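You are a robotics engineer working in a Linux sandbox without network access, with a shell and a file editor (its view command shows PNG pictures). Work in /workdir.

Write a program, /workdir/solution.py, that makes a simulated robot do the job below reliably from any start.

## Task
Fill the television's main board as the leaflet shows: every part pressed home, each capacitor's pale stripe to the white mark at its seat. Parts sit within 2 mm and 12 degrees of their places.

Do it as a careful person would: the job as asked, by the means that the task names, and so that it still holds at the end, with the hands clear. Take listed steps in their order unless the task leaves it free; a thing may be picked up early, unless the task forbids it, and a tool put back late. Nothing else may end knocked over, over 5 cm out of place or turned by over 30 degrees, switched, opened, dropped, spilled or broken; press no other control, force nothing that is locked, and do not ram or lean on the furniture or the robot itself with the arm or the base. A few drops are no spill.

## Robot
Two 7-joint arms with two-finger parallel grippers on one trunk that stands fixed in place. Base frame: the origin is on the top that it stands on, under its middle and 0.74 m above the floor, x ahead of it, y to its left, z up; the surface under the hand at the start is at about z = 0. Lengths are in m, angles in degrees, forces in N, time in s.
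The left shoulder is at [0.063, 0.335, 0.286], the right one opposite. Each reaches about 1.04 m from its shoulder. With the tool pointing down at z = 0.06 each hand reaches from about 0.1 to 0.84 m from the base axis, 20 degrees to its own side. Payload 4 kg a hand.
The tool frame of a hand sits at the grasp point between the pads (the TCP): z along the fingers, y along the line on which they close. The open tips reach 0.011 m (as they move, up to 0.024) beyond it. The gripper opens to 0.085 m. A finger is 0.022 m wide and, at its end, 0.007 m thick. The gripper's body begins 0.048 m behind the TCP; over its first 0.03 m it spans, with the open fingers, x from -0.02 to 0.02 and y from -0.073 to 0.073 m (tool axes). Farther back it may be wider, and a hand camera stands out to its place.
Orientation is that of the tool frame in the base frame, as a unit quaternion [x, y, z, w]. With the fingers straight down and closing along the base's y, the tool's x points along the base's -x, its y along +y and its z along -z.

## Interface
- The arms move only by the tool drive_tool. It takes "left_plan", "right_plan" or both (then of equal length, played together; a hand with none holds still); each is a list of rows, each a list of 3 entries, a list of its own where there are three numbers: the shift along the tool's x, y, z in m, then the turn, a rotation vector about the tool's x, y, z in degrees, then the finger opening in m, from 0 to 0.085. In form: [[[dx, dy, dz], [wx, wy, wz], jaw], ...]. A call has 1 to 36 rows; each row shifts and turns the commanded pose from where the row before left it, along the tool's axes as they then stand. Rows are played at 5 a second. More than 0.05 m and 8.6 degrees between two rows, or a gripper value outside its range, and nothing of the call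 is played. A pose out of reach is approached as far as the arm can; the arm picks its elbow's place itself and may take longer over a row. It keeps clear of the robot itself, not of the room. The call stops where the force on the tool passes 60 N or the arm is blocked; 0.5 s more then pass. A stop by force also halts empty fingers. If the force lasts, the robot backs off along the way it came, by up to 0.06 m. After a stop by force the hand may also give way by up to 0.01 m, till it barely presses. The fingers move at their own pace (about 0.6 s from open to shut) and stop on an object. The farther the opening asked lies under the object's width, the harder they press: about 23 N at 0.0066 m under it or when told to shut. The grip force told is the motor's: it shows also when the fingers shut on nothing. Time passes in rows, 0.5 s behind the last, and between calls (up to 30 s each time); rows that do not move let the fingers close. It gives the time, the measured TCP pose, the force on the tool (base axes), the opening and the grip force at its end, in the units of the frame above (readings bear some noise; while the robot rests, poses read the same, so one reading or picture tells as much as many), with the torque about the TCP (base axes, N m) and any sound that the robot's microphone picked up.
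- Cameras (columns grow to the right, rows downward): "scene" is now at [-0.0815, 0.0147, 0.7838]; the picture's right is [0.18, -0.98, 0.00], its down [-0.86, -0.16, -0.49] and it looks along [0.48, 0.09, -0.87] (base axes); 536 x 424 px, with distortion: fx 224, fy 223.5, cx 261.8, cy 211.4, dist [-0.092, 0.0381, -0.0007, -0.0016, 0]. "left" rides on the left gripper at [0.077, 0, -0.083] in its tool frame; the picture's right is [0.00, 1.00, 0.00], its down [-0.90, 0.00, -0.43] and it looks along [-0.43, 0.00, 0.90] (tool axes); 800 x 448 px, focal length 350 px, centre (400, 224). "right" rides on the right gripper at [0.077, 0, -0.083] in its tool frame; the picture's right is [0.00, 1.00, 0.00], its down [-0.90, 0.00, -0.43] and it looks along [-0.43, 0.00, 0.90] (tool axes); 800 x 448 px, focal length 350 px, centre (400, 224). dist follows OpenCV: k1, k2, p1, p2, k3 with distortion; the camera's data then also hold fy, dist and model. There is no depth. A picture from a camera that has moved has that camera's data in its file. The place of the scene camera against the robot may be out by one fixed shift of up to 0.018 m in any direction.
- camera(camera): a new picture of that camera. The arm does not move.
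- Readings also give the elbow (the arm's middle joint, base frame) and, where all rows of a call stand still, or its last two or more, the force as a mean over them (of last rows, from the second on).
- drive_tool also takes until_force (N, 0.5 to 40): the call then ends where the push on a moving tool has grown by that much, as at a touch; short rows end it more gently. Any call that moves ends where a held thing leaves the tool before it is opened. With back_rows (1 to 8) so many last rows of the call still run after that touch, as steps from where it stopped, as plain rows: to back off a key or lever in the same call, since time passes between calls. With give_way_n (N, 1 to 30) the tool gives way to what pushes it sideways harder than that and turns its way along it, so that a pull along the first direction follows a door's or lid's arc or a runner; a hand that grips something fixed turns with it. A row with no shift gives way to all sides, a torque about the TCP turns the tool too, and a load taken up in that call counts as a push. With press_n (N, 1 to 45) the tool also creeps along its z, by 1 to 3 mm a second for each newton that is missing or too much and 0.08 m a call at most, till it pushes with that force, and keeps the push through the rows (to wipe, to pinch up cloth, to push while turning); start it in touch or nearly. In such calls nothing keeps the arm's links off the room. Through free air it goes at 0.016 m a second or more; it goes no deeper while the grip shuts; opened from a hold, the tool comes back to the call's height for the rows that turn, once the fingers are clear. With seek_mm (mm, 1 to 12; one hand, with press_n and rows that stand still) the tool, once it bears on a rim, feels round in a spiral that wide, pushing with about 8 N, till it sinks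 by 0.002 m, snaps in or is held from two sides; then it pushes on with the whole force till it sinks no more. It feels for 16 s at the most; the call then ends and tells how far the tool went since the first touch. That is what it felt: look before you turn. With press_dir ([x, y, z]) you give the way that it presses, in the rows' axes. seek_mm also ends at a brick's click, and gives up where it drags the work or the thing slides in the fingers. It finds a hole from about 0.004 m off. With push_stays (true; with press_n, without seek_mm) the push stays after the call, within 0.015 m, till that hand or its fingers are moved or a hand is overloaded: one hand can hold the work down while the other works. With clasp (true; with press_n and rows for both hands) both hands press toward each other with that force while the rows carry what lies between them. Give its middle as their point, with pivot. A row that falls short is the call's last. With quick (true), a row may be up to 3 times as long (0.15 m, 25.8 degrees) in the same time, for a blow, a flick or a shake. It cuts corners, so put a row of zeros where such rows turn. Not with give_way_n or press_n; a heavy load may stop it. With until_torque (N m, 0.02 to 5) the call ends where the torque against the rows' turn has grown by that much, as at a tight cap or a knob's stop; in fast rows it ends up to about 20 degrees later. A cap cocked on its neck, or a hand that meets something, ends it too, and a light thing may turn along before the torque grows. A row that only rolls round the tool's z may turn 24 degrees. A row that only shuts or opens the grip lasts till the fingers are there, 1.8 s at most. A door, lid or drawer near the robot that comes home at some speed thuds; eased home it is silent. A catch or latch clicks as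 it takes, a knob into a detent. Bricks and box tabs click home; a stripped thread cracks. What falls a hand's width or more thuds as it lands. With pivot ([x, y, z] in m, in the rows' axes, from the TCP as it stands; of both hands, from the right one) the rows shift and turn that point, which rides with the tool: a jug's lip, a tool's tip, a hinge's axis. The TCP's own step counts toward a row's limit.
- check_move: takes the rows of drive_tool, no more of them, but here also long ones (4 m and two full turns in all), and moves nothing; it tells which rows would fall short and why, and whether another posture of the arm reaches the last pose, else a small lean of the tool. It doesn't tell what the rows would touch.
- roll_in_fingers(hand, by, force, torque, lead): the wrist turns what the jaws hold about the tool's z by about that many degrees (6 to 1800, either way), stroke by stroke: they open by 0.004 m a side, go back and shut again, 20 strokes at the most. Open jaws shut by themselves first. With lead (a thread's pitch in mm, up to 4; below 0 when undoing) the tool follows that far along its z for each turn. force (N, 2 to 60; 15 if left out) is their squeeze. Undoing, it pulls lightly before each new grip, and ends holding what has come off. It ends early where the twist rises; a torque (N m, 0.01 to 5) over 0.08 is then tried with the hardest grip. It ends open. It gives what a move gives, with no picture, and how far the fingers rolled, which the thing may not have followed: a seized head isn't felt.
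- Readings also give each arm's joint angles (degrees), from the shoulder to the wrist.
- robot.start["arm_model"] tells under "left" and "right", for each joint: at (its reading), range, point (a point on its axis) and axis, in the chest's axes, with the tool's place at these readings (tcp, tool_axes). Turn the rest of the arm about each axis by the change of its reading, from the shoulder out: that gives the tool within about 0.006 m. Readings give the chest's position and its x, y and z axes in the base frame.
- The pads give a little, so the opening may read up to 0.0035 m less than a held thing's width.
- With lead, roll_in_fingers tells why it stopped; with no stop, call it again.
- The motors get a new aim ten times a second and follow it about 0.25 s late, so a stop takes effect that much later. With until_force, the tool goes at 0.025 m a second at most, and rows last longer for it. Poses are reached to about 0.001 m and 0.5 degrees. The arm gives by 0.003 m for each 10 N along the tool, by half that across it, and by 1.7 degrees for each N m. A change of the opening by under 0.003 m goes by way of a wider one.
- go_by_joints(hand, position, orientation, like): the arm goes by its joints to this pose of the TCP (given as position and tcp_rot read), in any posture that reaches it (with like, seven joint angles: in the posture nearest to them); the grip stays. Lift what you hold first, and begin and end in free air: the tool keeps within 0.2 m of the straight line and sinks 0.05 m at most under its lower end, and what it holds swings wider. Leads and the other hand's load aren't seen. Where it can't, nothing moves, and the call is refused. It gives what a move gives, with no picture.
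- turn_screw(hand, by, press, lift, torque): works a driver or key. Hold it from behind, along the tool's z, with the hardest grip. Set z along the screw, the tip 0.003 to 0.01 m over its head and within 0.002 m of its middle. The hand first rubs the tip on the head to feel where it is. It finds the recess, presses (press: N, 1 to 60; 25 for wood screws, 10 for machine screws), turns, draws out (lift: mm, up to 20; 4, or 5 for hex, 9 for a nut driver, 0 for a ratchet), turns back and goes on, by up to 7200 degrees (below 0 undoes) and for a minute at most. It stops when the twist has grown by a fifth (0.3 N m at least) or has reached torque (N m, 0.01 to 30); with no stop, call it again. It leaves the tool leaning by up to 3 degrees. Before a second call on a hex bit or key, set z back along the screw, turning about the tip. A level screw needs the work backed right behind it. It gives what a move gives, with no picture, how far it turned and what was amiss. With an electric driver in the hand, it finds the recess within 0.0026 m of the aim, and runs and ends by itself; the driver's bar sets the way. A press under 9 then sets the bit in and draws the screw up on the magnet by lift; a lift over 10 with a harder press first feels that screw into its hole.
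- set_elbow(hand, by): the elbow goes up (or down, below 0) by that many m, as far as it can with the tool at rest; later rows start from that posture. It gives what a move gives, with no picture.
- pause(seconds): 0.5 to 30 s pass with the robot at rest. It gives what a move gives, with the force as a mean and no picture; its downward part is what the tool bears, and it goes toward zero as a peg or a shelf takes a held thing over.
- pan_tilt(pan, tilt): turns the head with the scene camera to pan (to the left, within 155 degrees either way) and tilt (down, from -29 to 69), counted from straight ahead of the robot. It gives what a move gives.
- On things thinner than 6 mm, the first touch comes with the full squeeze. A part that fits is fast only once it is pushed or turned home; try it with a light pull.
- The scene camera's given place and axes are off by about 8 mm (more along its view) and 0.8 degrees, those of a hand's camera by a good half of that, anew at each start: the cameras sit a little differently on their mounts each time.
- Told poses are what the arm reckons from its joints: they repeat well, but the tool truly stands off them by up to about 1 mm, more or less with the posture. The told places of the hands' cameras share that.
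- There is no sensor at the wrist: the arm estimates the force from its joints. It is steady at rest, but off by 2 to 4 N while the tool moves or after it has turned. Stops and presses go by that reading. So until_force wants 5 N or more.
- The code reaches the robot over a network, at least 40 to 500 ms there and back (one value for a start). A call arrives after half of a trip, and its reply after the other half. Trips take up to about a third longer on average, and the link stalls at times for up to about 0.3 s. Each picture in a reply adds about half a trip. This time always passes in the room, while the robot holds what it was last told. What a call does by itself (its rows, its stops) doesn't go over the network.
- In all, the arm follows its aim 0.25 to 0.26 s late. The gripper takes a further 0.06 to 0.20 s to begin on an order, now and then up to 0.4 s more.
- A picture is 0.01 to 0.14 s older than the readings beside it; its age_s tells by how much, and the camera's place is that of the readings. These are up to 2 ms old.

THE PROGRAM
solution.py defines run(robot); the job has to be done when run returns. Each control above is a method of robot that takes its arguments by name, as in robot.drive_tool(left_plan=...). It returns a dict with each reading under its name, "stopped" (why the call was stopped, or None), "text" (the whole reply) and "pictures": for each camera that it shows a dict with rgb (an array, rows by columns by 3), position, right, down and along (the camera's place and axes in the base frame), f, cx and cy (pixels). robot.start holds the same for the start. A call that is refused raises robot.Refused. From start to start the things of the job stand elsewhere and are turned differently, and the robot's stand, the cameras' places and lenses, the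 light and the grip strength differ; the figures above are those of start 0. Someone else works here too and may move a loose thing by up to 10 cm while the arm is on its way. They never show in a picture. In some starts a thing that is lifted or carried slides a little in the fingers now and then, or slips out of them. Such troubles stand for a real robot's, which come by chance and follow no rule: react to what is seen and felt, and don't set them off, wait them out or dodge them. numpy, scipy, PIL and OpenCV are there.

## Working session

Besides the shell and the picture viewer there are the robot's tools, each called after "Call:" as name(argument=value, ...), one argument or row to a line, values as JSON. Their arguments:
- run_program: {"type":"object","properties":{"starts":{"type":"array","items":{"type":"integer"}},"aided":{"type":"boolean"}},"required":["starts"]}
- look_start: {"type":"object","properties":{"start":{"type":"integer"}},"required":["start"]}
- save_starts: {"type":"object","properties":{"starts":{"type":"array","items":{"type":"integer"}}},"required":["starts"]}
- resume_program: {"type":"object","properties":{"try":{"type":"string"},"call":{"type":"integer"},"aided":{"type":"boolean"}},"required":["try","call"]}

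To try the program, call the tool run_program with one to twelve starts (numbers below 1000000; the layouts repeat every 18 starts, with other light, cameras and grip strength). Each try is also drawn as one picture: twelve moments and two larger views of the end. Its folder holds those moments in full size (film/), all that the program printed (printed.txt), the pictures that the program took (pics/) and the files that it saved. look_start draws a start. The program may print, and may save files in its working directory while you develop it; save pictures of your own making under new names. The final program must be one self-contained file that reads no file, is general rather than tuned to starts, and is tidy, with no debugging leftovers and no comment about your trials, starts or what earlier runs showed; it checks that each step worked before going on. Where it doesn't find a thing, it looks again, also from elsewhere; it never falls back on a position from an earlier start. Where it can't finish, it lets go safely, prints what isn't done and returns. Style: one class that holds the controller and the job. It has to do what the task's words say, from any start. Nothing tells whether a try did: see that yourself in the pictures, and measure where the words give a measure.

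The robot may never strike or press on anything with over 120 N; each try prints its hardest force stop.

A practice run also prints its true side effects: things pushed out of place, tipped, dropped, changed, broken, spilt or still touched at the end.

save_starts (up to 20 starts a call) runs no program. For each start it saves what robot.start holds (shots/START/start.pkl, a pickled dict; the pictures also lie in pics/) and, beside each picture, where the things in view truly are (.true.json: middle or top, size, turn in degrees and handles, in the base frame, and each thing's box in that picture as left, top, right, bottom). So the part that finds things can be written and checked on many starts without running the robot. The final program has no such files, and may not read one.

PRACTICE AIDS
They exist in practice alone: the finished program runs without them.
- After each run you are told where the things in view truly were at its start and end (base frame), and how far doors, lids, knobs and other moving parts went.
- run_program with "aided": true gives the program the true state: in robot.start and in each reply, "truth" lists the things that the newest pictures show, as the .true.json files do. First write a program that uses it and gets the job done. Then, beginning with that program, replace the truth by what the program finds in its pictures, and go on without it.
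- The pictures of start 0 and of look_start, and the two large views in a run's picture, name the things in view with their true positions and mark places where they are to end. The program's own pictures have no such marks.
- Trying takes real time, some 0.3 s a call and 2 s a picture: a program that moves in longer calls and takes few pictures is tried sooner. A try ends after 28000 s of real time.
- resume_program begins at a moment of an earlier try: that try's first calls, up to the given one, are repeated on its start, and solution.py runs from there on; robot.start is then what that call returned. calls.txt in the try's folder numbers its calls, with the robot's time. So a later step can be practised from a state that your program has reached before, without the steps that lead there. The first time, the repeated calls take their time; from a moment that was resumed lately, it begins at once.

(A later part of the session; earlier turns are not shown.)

```bash
cd /workdir && ls && wc -l src/* dev/* && cat build.sh && cat src/a_geom.py src/b_model.py
```

```text
build.sh
dev
pics
runs
shots
solution.py
src
start0
tmp
   70 src/a_geom.py
   67 src/b_model.py
  134 src/c_board.py
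  217 src/d_parts.py
  339 src/f_job.py
   63 dev/ba.py
   45 dev/base.py
   61 dev/data.py
   97 dev/exp1.py
   20 dev/geo.py
    9 dev/mont.py
   14 dev/shotmont.py
   43 dev/tail.py
 1179 total
#!/bin/sh
cd /workdir
if [ "$1" = final ]; then cat src/*.py | grep -v '#DEV$' > solution.py; else cat src/*.py dev/tail.py $2 > solution.py; fi
python3 -c "import ast;ast.parse(open('solution.py').read())" && wc -l solution.py
"""Fills the television's main board in the order of the leaflet.

Lengths are in millimetres and angles in degrees; a pose is a 4 x 4 matrix.
"""
from itertools import product
from types import SimpleNamespace as Record

import cv2
import numpy as np
from numpy.linalg import inv, norm
from scipy.optimize import least_squares
from scipy.spatial.transform import Rotation


# ---------------------------------------------------------------- poses and pictures

def pose(shift=(0, 0, 0), turn=(0, 0, 0)):
    """The pose with this origin and this rotation vector."""
    matrix = np.eye(4)
    matrix[:3, :3] = cv2.Rodrigues(np.radians(np.asarray(turn, float)))[0]
    matrix[:3, 3] = shift
    return matrix


def level(x, y, z, yaw=0.0):
    return pose((x, y, z), (0, 0, yaw))


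def yaw_of(matrix):
    return np.degrees(np.arctan2(matrix[1, 0], matrix[0, 0]))


def turn_of(matrix):
    return Rotation.from_matrix(matrix[:3, :3]).as_rotvec(degrees=True)


def wrap(angle, period=360):
    return (angle + period / 2) % period - period / 2


def apply(matrix, points):
    return np.asarray(points, float) @ matrix[:3, :3].T + matrix[:3, 3]


def project(view, points, camera=None):
    """The pixels at which the view shows these points."""
    seen = apply(inv(view.camera if camera is None else camera), points)
    return seen[..., :2] / np.maximum(seen[..., 2:], 1.0) * view.focal + view.centre


def sample(image, pixels):
    pixels = pixels.astype(np.float32)
    return cv2.remap(image, pixels[..., 0], pixels[..., 1], cv2.INTER_LINEAR, borderMode=cv2.BORDER_REPLICATE)


def in_frame(view, pixels, margin=3):
    size = np.array(view.rgb.shape[1::-1])
    return ((pixels >= margin) & (pixels < size - 1 - margin)).all(-1)


def grid(half_x, half_y, step):
    """Points of the plane z = 0 round the origin; rows go along y, columns along x."""
    x, y = (np.arange(-round(half / step), round(half / step) + 1) * step for half in (half_x, half_y))
    x, y = np.meshgrid(x, y)
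    return np.stack([x, y, 0 * x], -1)


def peak_offset(before, peak, after):
    return 0.5 * (before - after) / np.minimum(before + after - 2 * peak, -1e-9)



# ---------------------------------------------------------------- the things of the job

def block(x, y, z, colour=None, fillet=0.0, drum=False):
    """A box or an upright drum; x, y and z are spans, or lengths that are centred on the origin."""
    low, high = np.array([(-span / 2, span / 2) if np.isscalar(span) else span for span in (x, y, z)], float).T
    return Record(low=low, high=high, colour=colour, fillet=fillet, drum=drum)


def drum(diameter, z, colour=None, fillet=0.0, at=(0, 0)):
    return block(*[(c - diameter / 2, c + diameter / 2) for c in at], z, colour, fillet, drum=True)


def kind(name, solids, across, tips, pins=6.0, lines=()):
    """A kind of part. Its origin is the middle of the face that it sits on, and its axes are the board's.

    The fingers close on the first solid along the axis `across`, with their tips at the height `tips`.
    """
    return Record(name=name, solids=solids, across=across, tips=tips, pins=pins, lines=lines,
                  height=max(solid.high[2] for solid in solids))


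def capacitor(name, diameter, height, colour):
    stripe = [(178 + side * 35, diameter / 2, (2, height - 2)) for side in (-1, 1)]
    solids = [drum(diameter, (0, height), colour, 1.5), drum(0.62 * diameter, (height, height + 0.2), "pale")]
    return kind(name, solids, 1, height - 22, lines=stripe)


def card(colour):
    solids = [block(11.9, 47.6, (28.7, 43.7), colour, 1.2), block(1.6, 47, (1.5, 28.7), "laminate"),
              block(5.5, 48, (0, 1.5), colour)]
    return kind(colour + " signal card", solids, 0, 27, pins=8.0)


FUSE = kind("fuse carrier", [block(11, 27.2, (0, 12.6), "pale", 0.8), block(5, 20.3, (14.6, 14.8), "pale")], 0, 3)
COIL = kind("coil can", [block(13.9, 13.9, (0, 21), "metal", 0.5), drum(5.4, (21.6, 21.8), "pink")], 0, 5)
RELAY = kind("relay", [block(20.8, 15.9, (0, 21.9), "orange", 0.8)], 1, 5)
DELAY = kind("delay line", [block(36.7, 8.9, (0, 27.4), "teal", 0.8)], 1, 7)
SHORT = capacitor("short capacitor", 21.8, 29.8, "navy")
TALL = capacitor("tall capacitor", 24.6, 39.8, "black")
YELLOW, BLUE, RED, GREEN = map(card, ("yellow", "blue", "red", "green"))
SINK = kind("heat sink", [block(34, (-3, 0), (0, 44.2), "metal"), block(15.6, (-7.8, -3), (7, 27), "black", 0.5),
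                          *[block((x - 0.8, x + 0.8), (0, 13.2), (0, 44.2), "metal") for x in 8.1 * np.r_[-2:3]]], 0, 25)
TUNER = kind("tuner can", [block(57.9, 15.9, (0, 39), "metal", 0.5), drum(9.3, (39, 50.6), "metal", 0.5, (-19, 0))], 1, 17)
LINE = kind("line transformer", [block(39.6, 33.6, (0, 49.2), "black", 4.0), block((-29.8, -19.8), 9.8, (2, 48.7), "black", 0.5),
                                 block((19.8, 31), 21.8, (5, 41.7), "black", 1.0),
                                 drum(13.3, (55.7, 63.4), "red", 1.5, (-9.4, 4.4))], 1, 25)

# In the leaflet's order: the kind, its seat on the board, its stand, and the column and row of the holes cut for it there.
LEAFLET = [(FUSE, (78, -61, 0), 1, (-1, -1)), (FUSE, (113, -61, 0), 1, (1, 0)),
           (COIL, (-36, -8, 0), 0, (0, 0)), (COIL, (0, -8, 0), 0, (1, -1)),
           (RELAY, (-47, -61, 0), 1, (0, -1)), (DELAY, (-100, -61, 0), 0, (-1, -1)),
           (SHORT, (-3, -59, 0), 1, (-1, 0)), (SHORT, (39, -59, 0), 1, (1, -1)),
           (YELLOW, (-112, 55, 10.3), 0, (1, 1)), (BLUE, (-78, 55, 10.3), 0, (-1, 0)),
           (RED, (-44, 55, 10.3), 0, (0, 1)), (GREEN, (-10, 55, 10.3), 0, (1, 0)),
           (TALL, (52, -7, 0), 1, (0, 0)), (TALL, (100, -7, 0), 1, (-1, 1)),
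           (SINK, (34, 57, 0), 0, (-1, 1)), (TUNER, (-96, -8, 0), 0, (0, -1)),
           (LINE, (97, 57, 0), 1, (1, 1))]
ROUND_HOLES = [(-114, -61), (-86, -61), (-54, -65), (-54, -57), (-40, -61), (-8, -59), (2, -59), (34, -59), (44, -59),
               (-121, -8), (-84, -8), (-71, -8), (-40, -8), (-32, -8), (-4, -8), (4, -8), (47, -7), (57, -7), (95, -7),
               (105, -7), (20, 55.5), (48, 55.5), (34, 65), (83, 48), (83, 66), (110, 57)]
LONG_HOLES = [(78, -69), (78, -53), (113, -69), (113, -53)]
BOARD_HEIGHT, STAND_HEIGHT, STAND_PITCH = 19.0, 12.5, np.array([66, 68])
BOARD = [block(294, 192, (-BOARD_HEIGHT, -0.2)), *[block((x - 5, x + 5), (29.5, 80.5), (0, 10)) for x in (-112, -78, -44, -10)]]
STAND = [block(206, 206, (-STAND_HEIGHT, -0.2))]
PRINT_STEP = 0.5
```

```bash
cd /workdir && cat src/c_board.py src/d_parts.py
```

```text
# ---------------------------------------------------------------- seeing the board

def gaze(view, z):
    """The point at this height at which the view is aimed."""
    eye, along = view.camera[:3, 3], view.camera[:3, 2]
    return eye + along * (z - eye[2]) / along[2]


def find_empty_board(view):
    """The board's rough pose from the pattern of its holes, wherever it lies in the view."""
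    step = 0.6
    points = grid(330, 330, step) + gaze(view, BOARD_HEIGHT)
    pixels = project(view, points)
    flat = sample(view.rgb[..., 1], pixels)
    radius = norm(grid(3.6, 3.6, step), axis=-1)
    template = cv2.GaussianBlur(np.float32(np.select([radius < 2, radius < 3.2], [0, 1], 0.5)), (0, 0), 0.8)
    match = np.pad(cv2.matchTemplate(flat, template, cv2.TM_CCOEFF_NORMED), len(template) // 2)
    depth = cv2.dilate(flat, np.ones((9, 9))) - flat
    peaks = (match > 0.7) & (match == cv2.dilate(match, np.ones((7, 7)))) & (depth > 12) & in_frame(view, pixels)
    spots = (points[peaks] @ [1, 1j, 0])[np.argsort(-match[peaks])[:60]]
    holes = np.array(ROUND_HOLES + LONG_HOLES) @ [1, 1j]
    spans = holes[None] - holes[:, None]
    best, found = 11, None
    for i, first in enumerate(spots[:14]):
        for second in spots[i + 1:20]:
            span = second - first
            a, b = np.nonzero((abs(abs(spans) - abs(span)) < 1 + 0.03 * abs(span)) & (abs(spans) > 25))
            turns = np.exp(1j * np.angle(span / spans[a, b]))
            origins = (first + second) / 2 - turns * (holes[a] + holes[b]) / 2
            misses = abs((origins[:, None] + turns[:, None] * holes)[..., None] - spots).min(-1)
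            votes = np.maximum(1 - (misses / 4) ** 2, 0).sum(-1)
            if votes.max(initial=0) > best:
                k = votes.argmax()
                best, found = votes[k], level(origins[k].real, origins[k].imag, BOARD_HEIGHT, np.angle(turns[k], deg=True))
    return found


def see_holes(view, board, reach):
    """The holes that show within reach of where this pose of the board puts them, and their pixels."""
    step, holes, pixels, green = 0.2, [], [], view.rgb[..., 1].copy()
    for at in ROUND_HOLES + LONG_HOLES:
        hole, stretch = np.array([*at, 0.0]), 1.6 * (at in LONG_HOLES)
        u, v, _ = np.moveaxis(grid(3.2, 3.2 + stretch, step), -1, 0)
        radius = (abs(u) ** 2.6 + np.maximum(abs(v) - stretch, 0) ** 2.6) ** (1 / 2.6)
        template = cv2.GaussianBlur(np.float32(radius > 1.8), (0, 0), 0.4 / step)
        taps = project(view, apply(board, hole + grid(3.2 + reach, 3.2 + stretch + reach, step)))
        patch = sample(green, taps)
        match = cv2.matchTemplate(patch, template, cv2.TM_CCOEFF_NORMED, mask=np.float32(radius < 2.8))
        _, score, _, (x, y) = cv2.minMaxLoc(np.nan_to_num(match, posinf=0))
        if score > 0.88 and np.ptp(patch) > 25 and in_frame(view, taps).all() and 0 < min(x, y) <= max(x, y) < len(match) - 1:
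            shift = np.array([x + peak_offset(*match[y, x - 1:x + 2]), y + peak_offset(*match[y - 1:y + 2, x])])
            holes.append(hole)
            pixels.append(project(view, apply(board, hole + [*(shift - len(match) // 2) * step, 0])))
    return np.reshape(holes, (-1, 3)), np.reshape(pixels, (-1, 2))


def sight_empty_board(view):
    """The empty board's pose as this view alone shows it, with the holes seen and their pixels; or None."""
    board, change = find_empty_board(view), np.zeros(6)
    if board is None:
        return None

    def misfit(c):
        misses = project(view, apply(board @ pose(c[:3], c[3:]), holes)) - pixels
        return np.r_[misses.ravel() / 0.2, c / (9, 9, 9, 2, 2, 5)]

    for reach in (3.0, 1.6, 0.8):
        holes, pixels = see_holes(view, board @ pose(change[:3], change[3:]), reach)
        change = least_squares(misfit, change, loss="soft_l1").x
    return Record(view=view, board=board @ pose(change[:3], change[3:]), holes=holes, pixels=pixels)


def solve_mount(sightings):
    """The camera's offset from its told place and the board's pose that explain all the sightings; or None."""
    def misfit(x):
        slips = x[10:].reshape(-1, 3)
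        misses = [project(one.view, apply(level(*x[6:10]), one.holes) + slip, one.view.told @ pose(x[:3], x[3:6])) - one.pixels
                  for one, slip in zip(sightings, slips)]
        return np.r_[np.concatenate(misses).ravel() / 0.15, slips.ravel() / 0.3]

    board = sightings[-1].board
    x = least_squares(misfit, np.r_[np.zeros(6), board[:3, 3], yaw_of(board), np.zeros(3 * len(sightings))], loss="soft_l1").x
    LOG("mount", x, [len(one.holes) for one in sightings], np.median(abs(misfit(x))))  #DEV
    if abs(x[10:]).max() > 1.0 or np.median(abs(misfit(x))) > 1.2:
        return None
    return pose(x[:3], x[3:6]), level(*x[6:10])


def print_of(view, board, things=(), margin=0):
    """The fine detail that the view shows in the board's plane, evened out in contrast; NaN where it is out of sight."""
    points = apply(board, grid(134 + margin, 92 + margin, PRINT_STEP))
    pixels = project(view, points)
    flat = cv2.GaussianBlur(sample(view.rgb[..., 1], pixels), (0, 0), 0.7)
    covered = hidden(view, points[::3, ::3], [*view.fingers, *things]) | ~in_frame(view, pixels[::3, ::3])
    covered = cv2.resize(cv2.dilate(np.uint8(covered), np.ones((3, 3))), flat.shape[::-1]) > 0
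    detail = np.where(covered, 0, flat - cv2.blur(flat, (9, 9)))
    return np.where(covered, np.nan, detail / np.sqrt(cv2.blur(detail ** 2, (21, 21)) + 16))


def learn_print(sightings):
    """The empty board's print as seen from above."""
    layers = [print_of(one.view, one.board, [(one.board, BOARD[1:])]) for one in sightings]
    return np.float32(np.ma.median(np.ma.masked_invalid(layers), axis=0).filled(0))


def search_print(view, printed, board, reach, turns, things=()):
    """The pose, within reach of this one and at one of the turns, at which the board's print best matches the view."""
    seen = cv2.pyrDown(np.nan_to_num(print_of(view, board, things, reach)))
    middle, printed, best = (np.array(seen.shape[::-1]) - 1) / 2, cv2.pyrDown(printed), (-np.inf, board)
    for turn in turns:
        turned = cv2.warpAffine(seen, cv2.getRotationMatrix2D(middle, turn, 1), seen.shape[::-1])
        _, score, _, at = cv2.minMaxLoc(cv2.matchTemplate(turned, printed, cv2.TM_CCORR))
        if score > best[0]:
            best = score, board @ level(0, 0, 0, turn) @ level(*np.multiply(at, 2 * PRINT_STEP) - reach, 0)
    return best[1]


def fit_print(view, printed, board, things):
    """The pose close to this one at which the board's print matches the view, or None if it does not."""
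    x, y, _ = np.moveaxis(grid(134, 92, PRINT_STEP), -1, 0)
    slope_y, slope_x = np.gradient(printed, PRINT_STEP)
    shown = np.isfinite(print_of(view, board, things)) & (cv2.blur(printed ** 2, (5, 5)) > 0.05)
    terms = np.stack([printed, -slope_x, -slope_y, np.radians(slope_x * y - slope_y * x)], -1)[shown]
    if shown.sum() * PRINT_STEP ** 2 < 300:
        return None
    for _ in range(4):
        seen = np.nan_to_num(print_of(view, board))[shown]
        gain, *change = np.linalg.lstsq(terms, seen)[0]
        dx, dy, turn = np.array(change) / max(gain, 0.3)
        board = board @ level(dx, dy, 0, turn)
    LOG('board', board[:2, 3], yaw_of(board), round(shown.sum() * PRINT_STEP ** 2), np.corrcoef(seen, terms[:, 0])[0, 1])  #DEV
    return board if np.corrcoef(seen, terms[:, 0])[0, 1] > 0.35 else None

# ---------------------------------------------------------------- seeing the parts

STRETCH = np.linspace(-0.42, 0.42, 6)


def stretches(start, end, length):
    """Samples of a span, cut into stretches of about this length."""
    count = max(1, round(abs(end - start) / length))
    return start + (np.arange(count)[:, None] + 0.5 + STRETCH) * (end - start) / count


def creases(solid):
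    """Stretches of a solid's edges: points on the fillet's axis, and the normals of the two faces that meet there."""
    middle, half, axes = (solid.low + solid.high) / 2, (solid.high - solid.low) / 2 - solid.fillet, np.eye(3)
    flat = half[2] < 0.3
    if solid.drum:
        angle = stretches(0, 2 * np.pi, min(0.8, 7 / half[0]))
        outward = np.stack([np.cos(angle), np.sin(angle), 0 * angle], -1)
        found = [(middle + outward * half[0] + side * axes[2] * half[2], outward, side * axes[2])
                 for side in ((1,) if flat else (1, -1))]
    else:
        found = [(middle + (a + b) * half + stretches(0.5 - half[i], half[i] - 0.5, 8)[..., None] * axes[i], a, b)
                 for i in range(3) if half[i] > 1.1
                 for a in (axes[i - 1], -axes[i - 1]) for b in (axes[i - 2], -axes[i - 2])
                 if not (flat and (a + b)[2] < 0)]
    return np.concatenate([np.broadcast_arrays(*edge) for edge in found], 1)


def corners(solids):
    return np.array([corner for solid in solids for corner in product(*zip(solid.low, solid.high))])


def unit(vectors):
    return vectors / np.maximum(norm(vectors, axis=-1, keepdims=True), 1e-9)


def dot(a, b):
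    return (a * b).sum(-1, keepdims=True)


def outline(shape, eye):
    """Stretches of the edges that face an eye at this place in the shape's frame, as points and tangents."""
    points, tangents, lines = [], [], [(np.radians(angle), radius, z, (0, 0)) for angle, radius, z in shape.lines
                                      if eye[:2] @ [np.cos(np.radians(angle)), np.sin(np.radians(angle))] > 2 * radius]
    for solid in shape.solids:
        axis, a, b = creases(solid)
        sight, tangent = unit(eye - axis), np.cross(a, b)
        faces = (dot(a, sight) > 0) * 1 + (dot(b, sight) > 0)
        rim = unit(np.cross(tangent, sight))
        bulge = np.where(faces == 2, unit(a + b), rim * np.sign(dot(rim, a + b)))
        facing = (faces > 0).all((1, 2))
        points.append((axis + solid.fillet * bulge)[facing])
        tangents.append(tangent[facing])
        middle, radius = (solid.low + solid.high)[:2] / 2, (solid.high - solid.low)[0] / 2
        away, z = complex(*(eye[:2] - middle)), (solid.low[2] + solid.fillet, solid.high[2] - solid.fillet)
        if solid.drum and abs(away) > radius and z[1] - z[0] > 3:
            lines += [(np.angle(away) + side * np.arccos(radius / abs(away)), radius, z, middle) for side in (-1, 1)]
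    for angle, radius, z, (x, y) in lines:
        line = stretches(*z, 8)[..., None] * [0, 0, 1] + [x + radius * np.cos(angle), y + radius * np.sin(angle), 0]
        points.append(line)
        tangents.append(0 * line + [0, 0, 1])
    return np.concatenate(points), np.concatenate(tangents)


def entry(solid, start, way, inset=0.0):
    """How far along each ray it enters the solid, in lengths of way; infinite where it misses."""
    way = np.where(abs(way) < 1e-9, 1e-9, way)
    middle, half = (solid.low + solid.high) / 2, np.maximum((solid.high - solid.low) / 2 - inset, 0)
    start = start - middle
    first, last = -start / way - abs(half / way), -start / way + abs(half / way)
    first, last = first.max(-1), last.min(-1)
    if solid.drum:
        square = (way[..., :2] ** 2).sum(-1)
        nearest = -(start * way)[..., :2].sum(-1) / square
        chord = np.sqrt(np.maximum(nearest ** 2 + (half[0] ** 2 - (start[..., :2] ** 2).sum(-1)) / square, 0))
        first, last = np.maximum(first, nearest - chord), np.minimum(last, nearest + chord)
    return np.where((first < last) & (last > 0), first, np.inf)


def hidden(view, points, things):
    """Which of the points lie behind one of the things, each given as its pose and its solids."""
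    covered = np.zeros(points.shape[:-1], bool)
    for place, solids in things:
        eye = apply(inv(place), view.camera[:3, 3])
        way = apply(inv(place), points) - eye
        for solid in solids:
            covered |= entry(solid, eye, way, 0.1 + 0.32 * solid.fillet) < 1
    return covered


def tip_reach(jaw):
    """How far the finger tips stand beyond the TCP at this opening."""
    return np.sqrt(57.2 ** 2 - (jaw / 2 - 5.2) ** 2) - 33.0


def finger_solids(jaw):
    """The fingers in the tool's frame: the pads, their backs and their links."""
    tip, pieces = tip_reach(jaw), ((22, 0.5, 7, 35, 0), (16, 6, 12.5, 40, 9), (26, 1, 15, 45, 35), (36, 1, 36, 90, 41))
    return [block(width, sorted((side * (jaw / 2 + inner), side * (jaw / 2 + outer))), (tip - back, tip - front))
            for width, inner, outer, back, front in pieces for side in (-1, 1)]


def edge_profiles(view, shape, place, things, reach):
    """How sharply the picture changes across each stretch of the outline, at offsets up to reach (pixels)."""
    points, tangents = outline(shape, apply(inv(place), view.camera[:3, 3]))
    points, tangents = apply(place, points), tangents @ place[:3, :3].T
    pixels = project(view, points)
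    along = project(view, points + tangents) - pixels
    shown = in_frame(view, pixels) & ~hidden(view, points, [(place, shape.solids), *view.fingers, *things])
    keep = (shown.sum(1) >= 4) & (norm(pixels[:, 0] - pixels[:, -1], axis=-1) > 2.5)
    points, pixels, shown = points[keep], pixels[keep], shown[keep]
    normals = unit(along[keep][..., ::-1] * [-1, 1])
    offsets = np.arange(-round(4 * reach), round(4 * reach) + 1) / 4
    if not keep.any():
        return Record(points=points[:, 0], normals=normals[:, 0], offsets=offsets, strength=np.zeros((0, len(offsets))))
    wide = np.arange(offsets[0] - 0.75, offsets[-1] + 0.8, 0.25)
    taps = pixels[:, :, None] + wide[:, None] * normals[:, :, None]
    tones = sample(view.tone, taps.reshape(-1, len(wide), 2)).reshape(*taps.shape[:3], 3)
    tones = (tones * shown[..., None, None]).sum(1) / shown.sum(1)[:, None, None]
    step = norm(tones[:, 6:] - tones[:, :-6], axis=-1)
    return Record(points=points.mean(1), normals=unit(normals.mean(1)), offsets=offsets, strength=step / (step + 0.15))


def tone_of(rgb):
    """The picture as log brightness and two colour differences, in which a step counts alike in light and shade."""
    logs = np.log(cv2.GaussianBlur(rgb, (0, 0), 0.6) + 20)
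    return logs @ np.float32([[1 / 3, 1.2, 0.6], [1 / 3, -1.2, 0.6], [1 / 3, 0, -1.2]])


def fit_shape(views, shape, place, reach, things=(), about=None, rounds=3):
    """The pose near place at which the shape's edges lie best on those of the views, and how well they do.

    reach gives, for three shifts and three turns in the frame `about` (by default the shape's own), how far to look.
    """
    about = place if about is None else about
    reach = np.array(reach, float)
    free = np.flatnonzero(reach)
    count = {1: 41, 2: 31, 3: 17, 4: 9}.get(len(free), 5)
    lattice = np.stack(np.meshgrid(*[np.linspace(-1, 1, count)] * len(free)), -1).reshape(-1, len(free))
    lever = np.radians(norm(apply(inv(about) @ place, corners(shape.solids)), axis=-1).max())
    change, span, quality = np.zeros(6), 1.0, 0.0

    def moved(c):
        return about @ pose(c[:3], c[3:]) @ inv(about)

    for _ in range(rounds):
        trials, total, number = lattice * reach[free] * span, 0, 0
        for view in views:
            scale = view.focal / norm(place[:3, 3] - view.camera[:3, 3])
            edges = edge_profiles(view, shape, moved(change) @ place, things,
                                  span * scale * (norm(reach[:3]) + lever * norm(reach[3:])) + 1)
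            rates = [dot(project(view, apply(moved(step), edges.points)) - project(view, edges.points), edges.normals)
                     for step in np.eye(6)[free]]
            columns = (trials @ np.hstack(rates).T - edges.offsets[0]) * 4
            if len(edges.points):
                taps = np.stack(np.broadcast_arrays(columns, np.arange(len(edges.points))), -1)
                total, number = total + sample(np.float32(edges.strength), taps).sum(1), number + len(edges.points)
        if not number:
            return place, 0.0
        scores = total / number
        best = np.argmax(scores - 0.02 * (((change[free] + trials) / reach[free]) ** 2).sum(1))
        change[free] += trials[best]
        span, quality = span * max(0.25, 2.4 / (count - 1)), scores[best]
    return moved(change) @ place, quality



def wooden_squares(view, z, things):
    """Rough poses of the squares, as large as a stand, that are warmer in colour than what lies round them."""
    step, half = 2.0, STAND[0].high[0]
    points = grid(440, 440, step) + gaze(view, z)
    pixels = project(view, points)
    shown = in_frame(view, pixels) & ~hidden(view, points, [*view.fingers, *things])
    warmth = np.where(shown, sample(view.tone, pixels)[..., 1], np.nan)
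    middle, side, found = (np.array(warmth.shape) - 1) / 2, round(half / step), []
    for turn in np.arange(0, 90, 2.0):
        turned, score = cv2.warpAffine(warmth, cv2.getRotationMatrix2D(middle, turn, 1), warmth.shape, borderValue=np.nan), 0
        for axis, window in ((0, (2 * side, 2)), (1, (2, 2 * side))):
            fall = np.nan_to_num(np.roll(turned, 1, axis) - np.roll(turned, -1, axis))
            fall = cv2.blur(np.clip(fall / 0.12, -1, 1), window)
            score += np.roll(fall, -side, axis) - np.roll(fall, side, axis)
        peaks = (score > 1.5) & (score == cv2.dilate(score, np.ones((side, side))))
        found += [(value, pose(gaze(view, z), (0, 0, turn)) @ level(*(at[::-1] - middle) * step, 0))
                  for value, at in zip(score[peaks], np.argwhere(peaks))]
    return distinct(found, half)


def distinct(scored, distance):
    """The scored poses, best first, without those that lie within this distance of a better one."""
    kept = []
    for _, place in sorted(scored, key=lambda pair: -pair[0]):
        if all(norm((place - other)[:3, 3]) > distance for other in kept):
            kept.append(place)
    return kept


def assembly(solids, members):
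    """One shape made of these solids and of the members, each given as its offset and its kind."""
    return Record(lines=(), solids=solids + [Record(**{**vars(solid), "low": solid.low + offset, "high": solid.high + offset})
                                             for offset, member in members for solid in member.solids])


def rays(view, pixels):
    return np.concatenate([(pixels - view.centre) / view.focal, np.ones_like(pixels[..., :1])], -1) @ view.camera[:3, :3].T


def tones_on(view, shape, place, things):
    """For each solid of the shape, the tones of the pixels at which the view should show it."""
    box = project(view, apply(place, corners(shape.solids)))
    pixels = np.stack(np.meshgrid(*np.linspace(box.min(0), box.max(0), 30).T), -1)
    eye, way = view.camera[:3, 3], rays(view, pixels)
    depths = np.array([entry(solid, apply(inv(place), eye), way @ place[:3, :3], 0.05 + solid.fillet / 2) for solid in shape.solids])
    points = eye + way * np.minimum(depths.min(0), 1e4)[..., None]
    shown = np.isfinite(depths.min(0)) & in_frame(view, pixels) & ~hidden(view, points, [*view.fingers, *things])
    tones = sample(view.tone, pixels)
    return [tones[shown & (depths.argmin(0) == i)] for i in range(len(depths))]
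```

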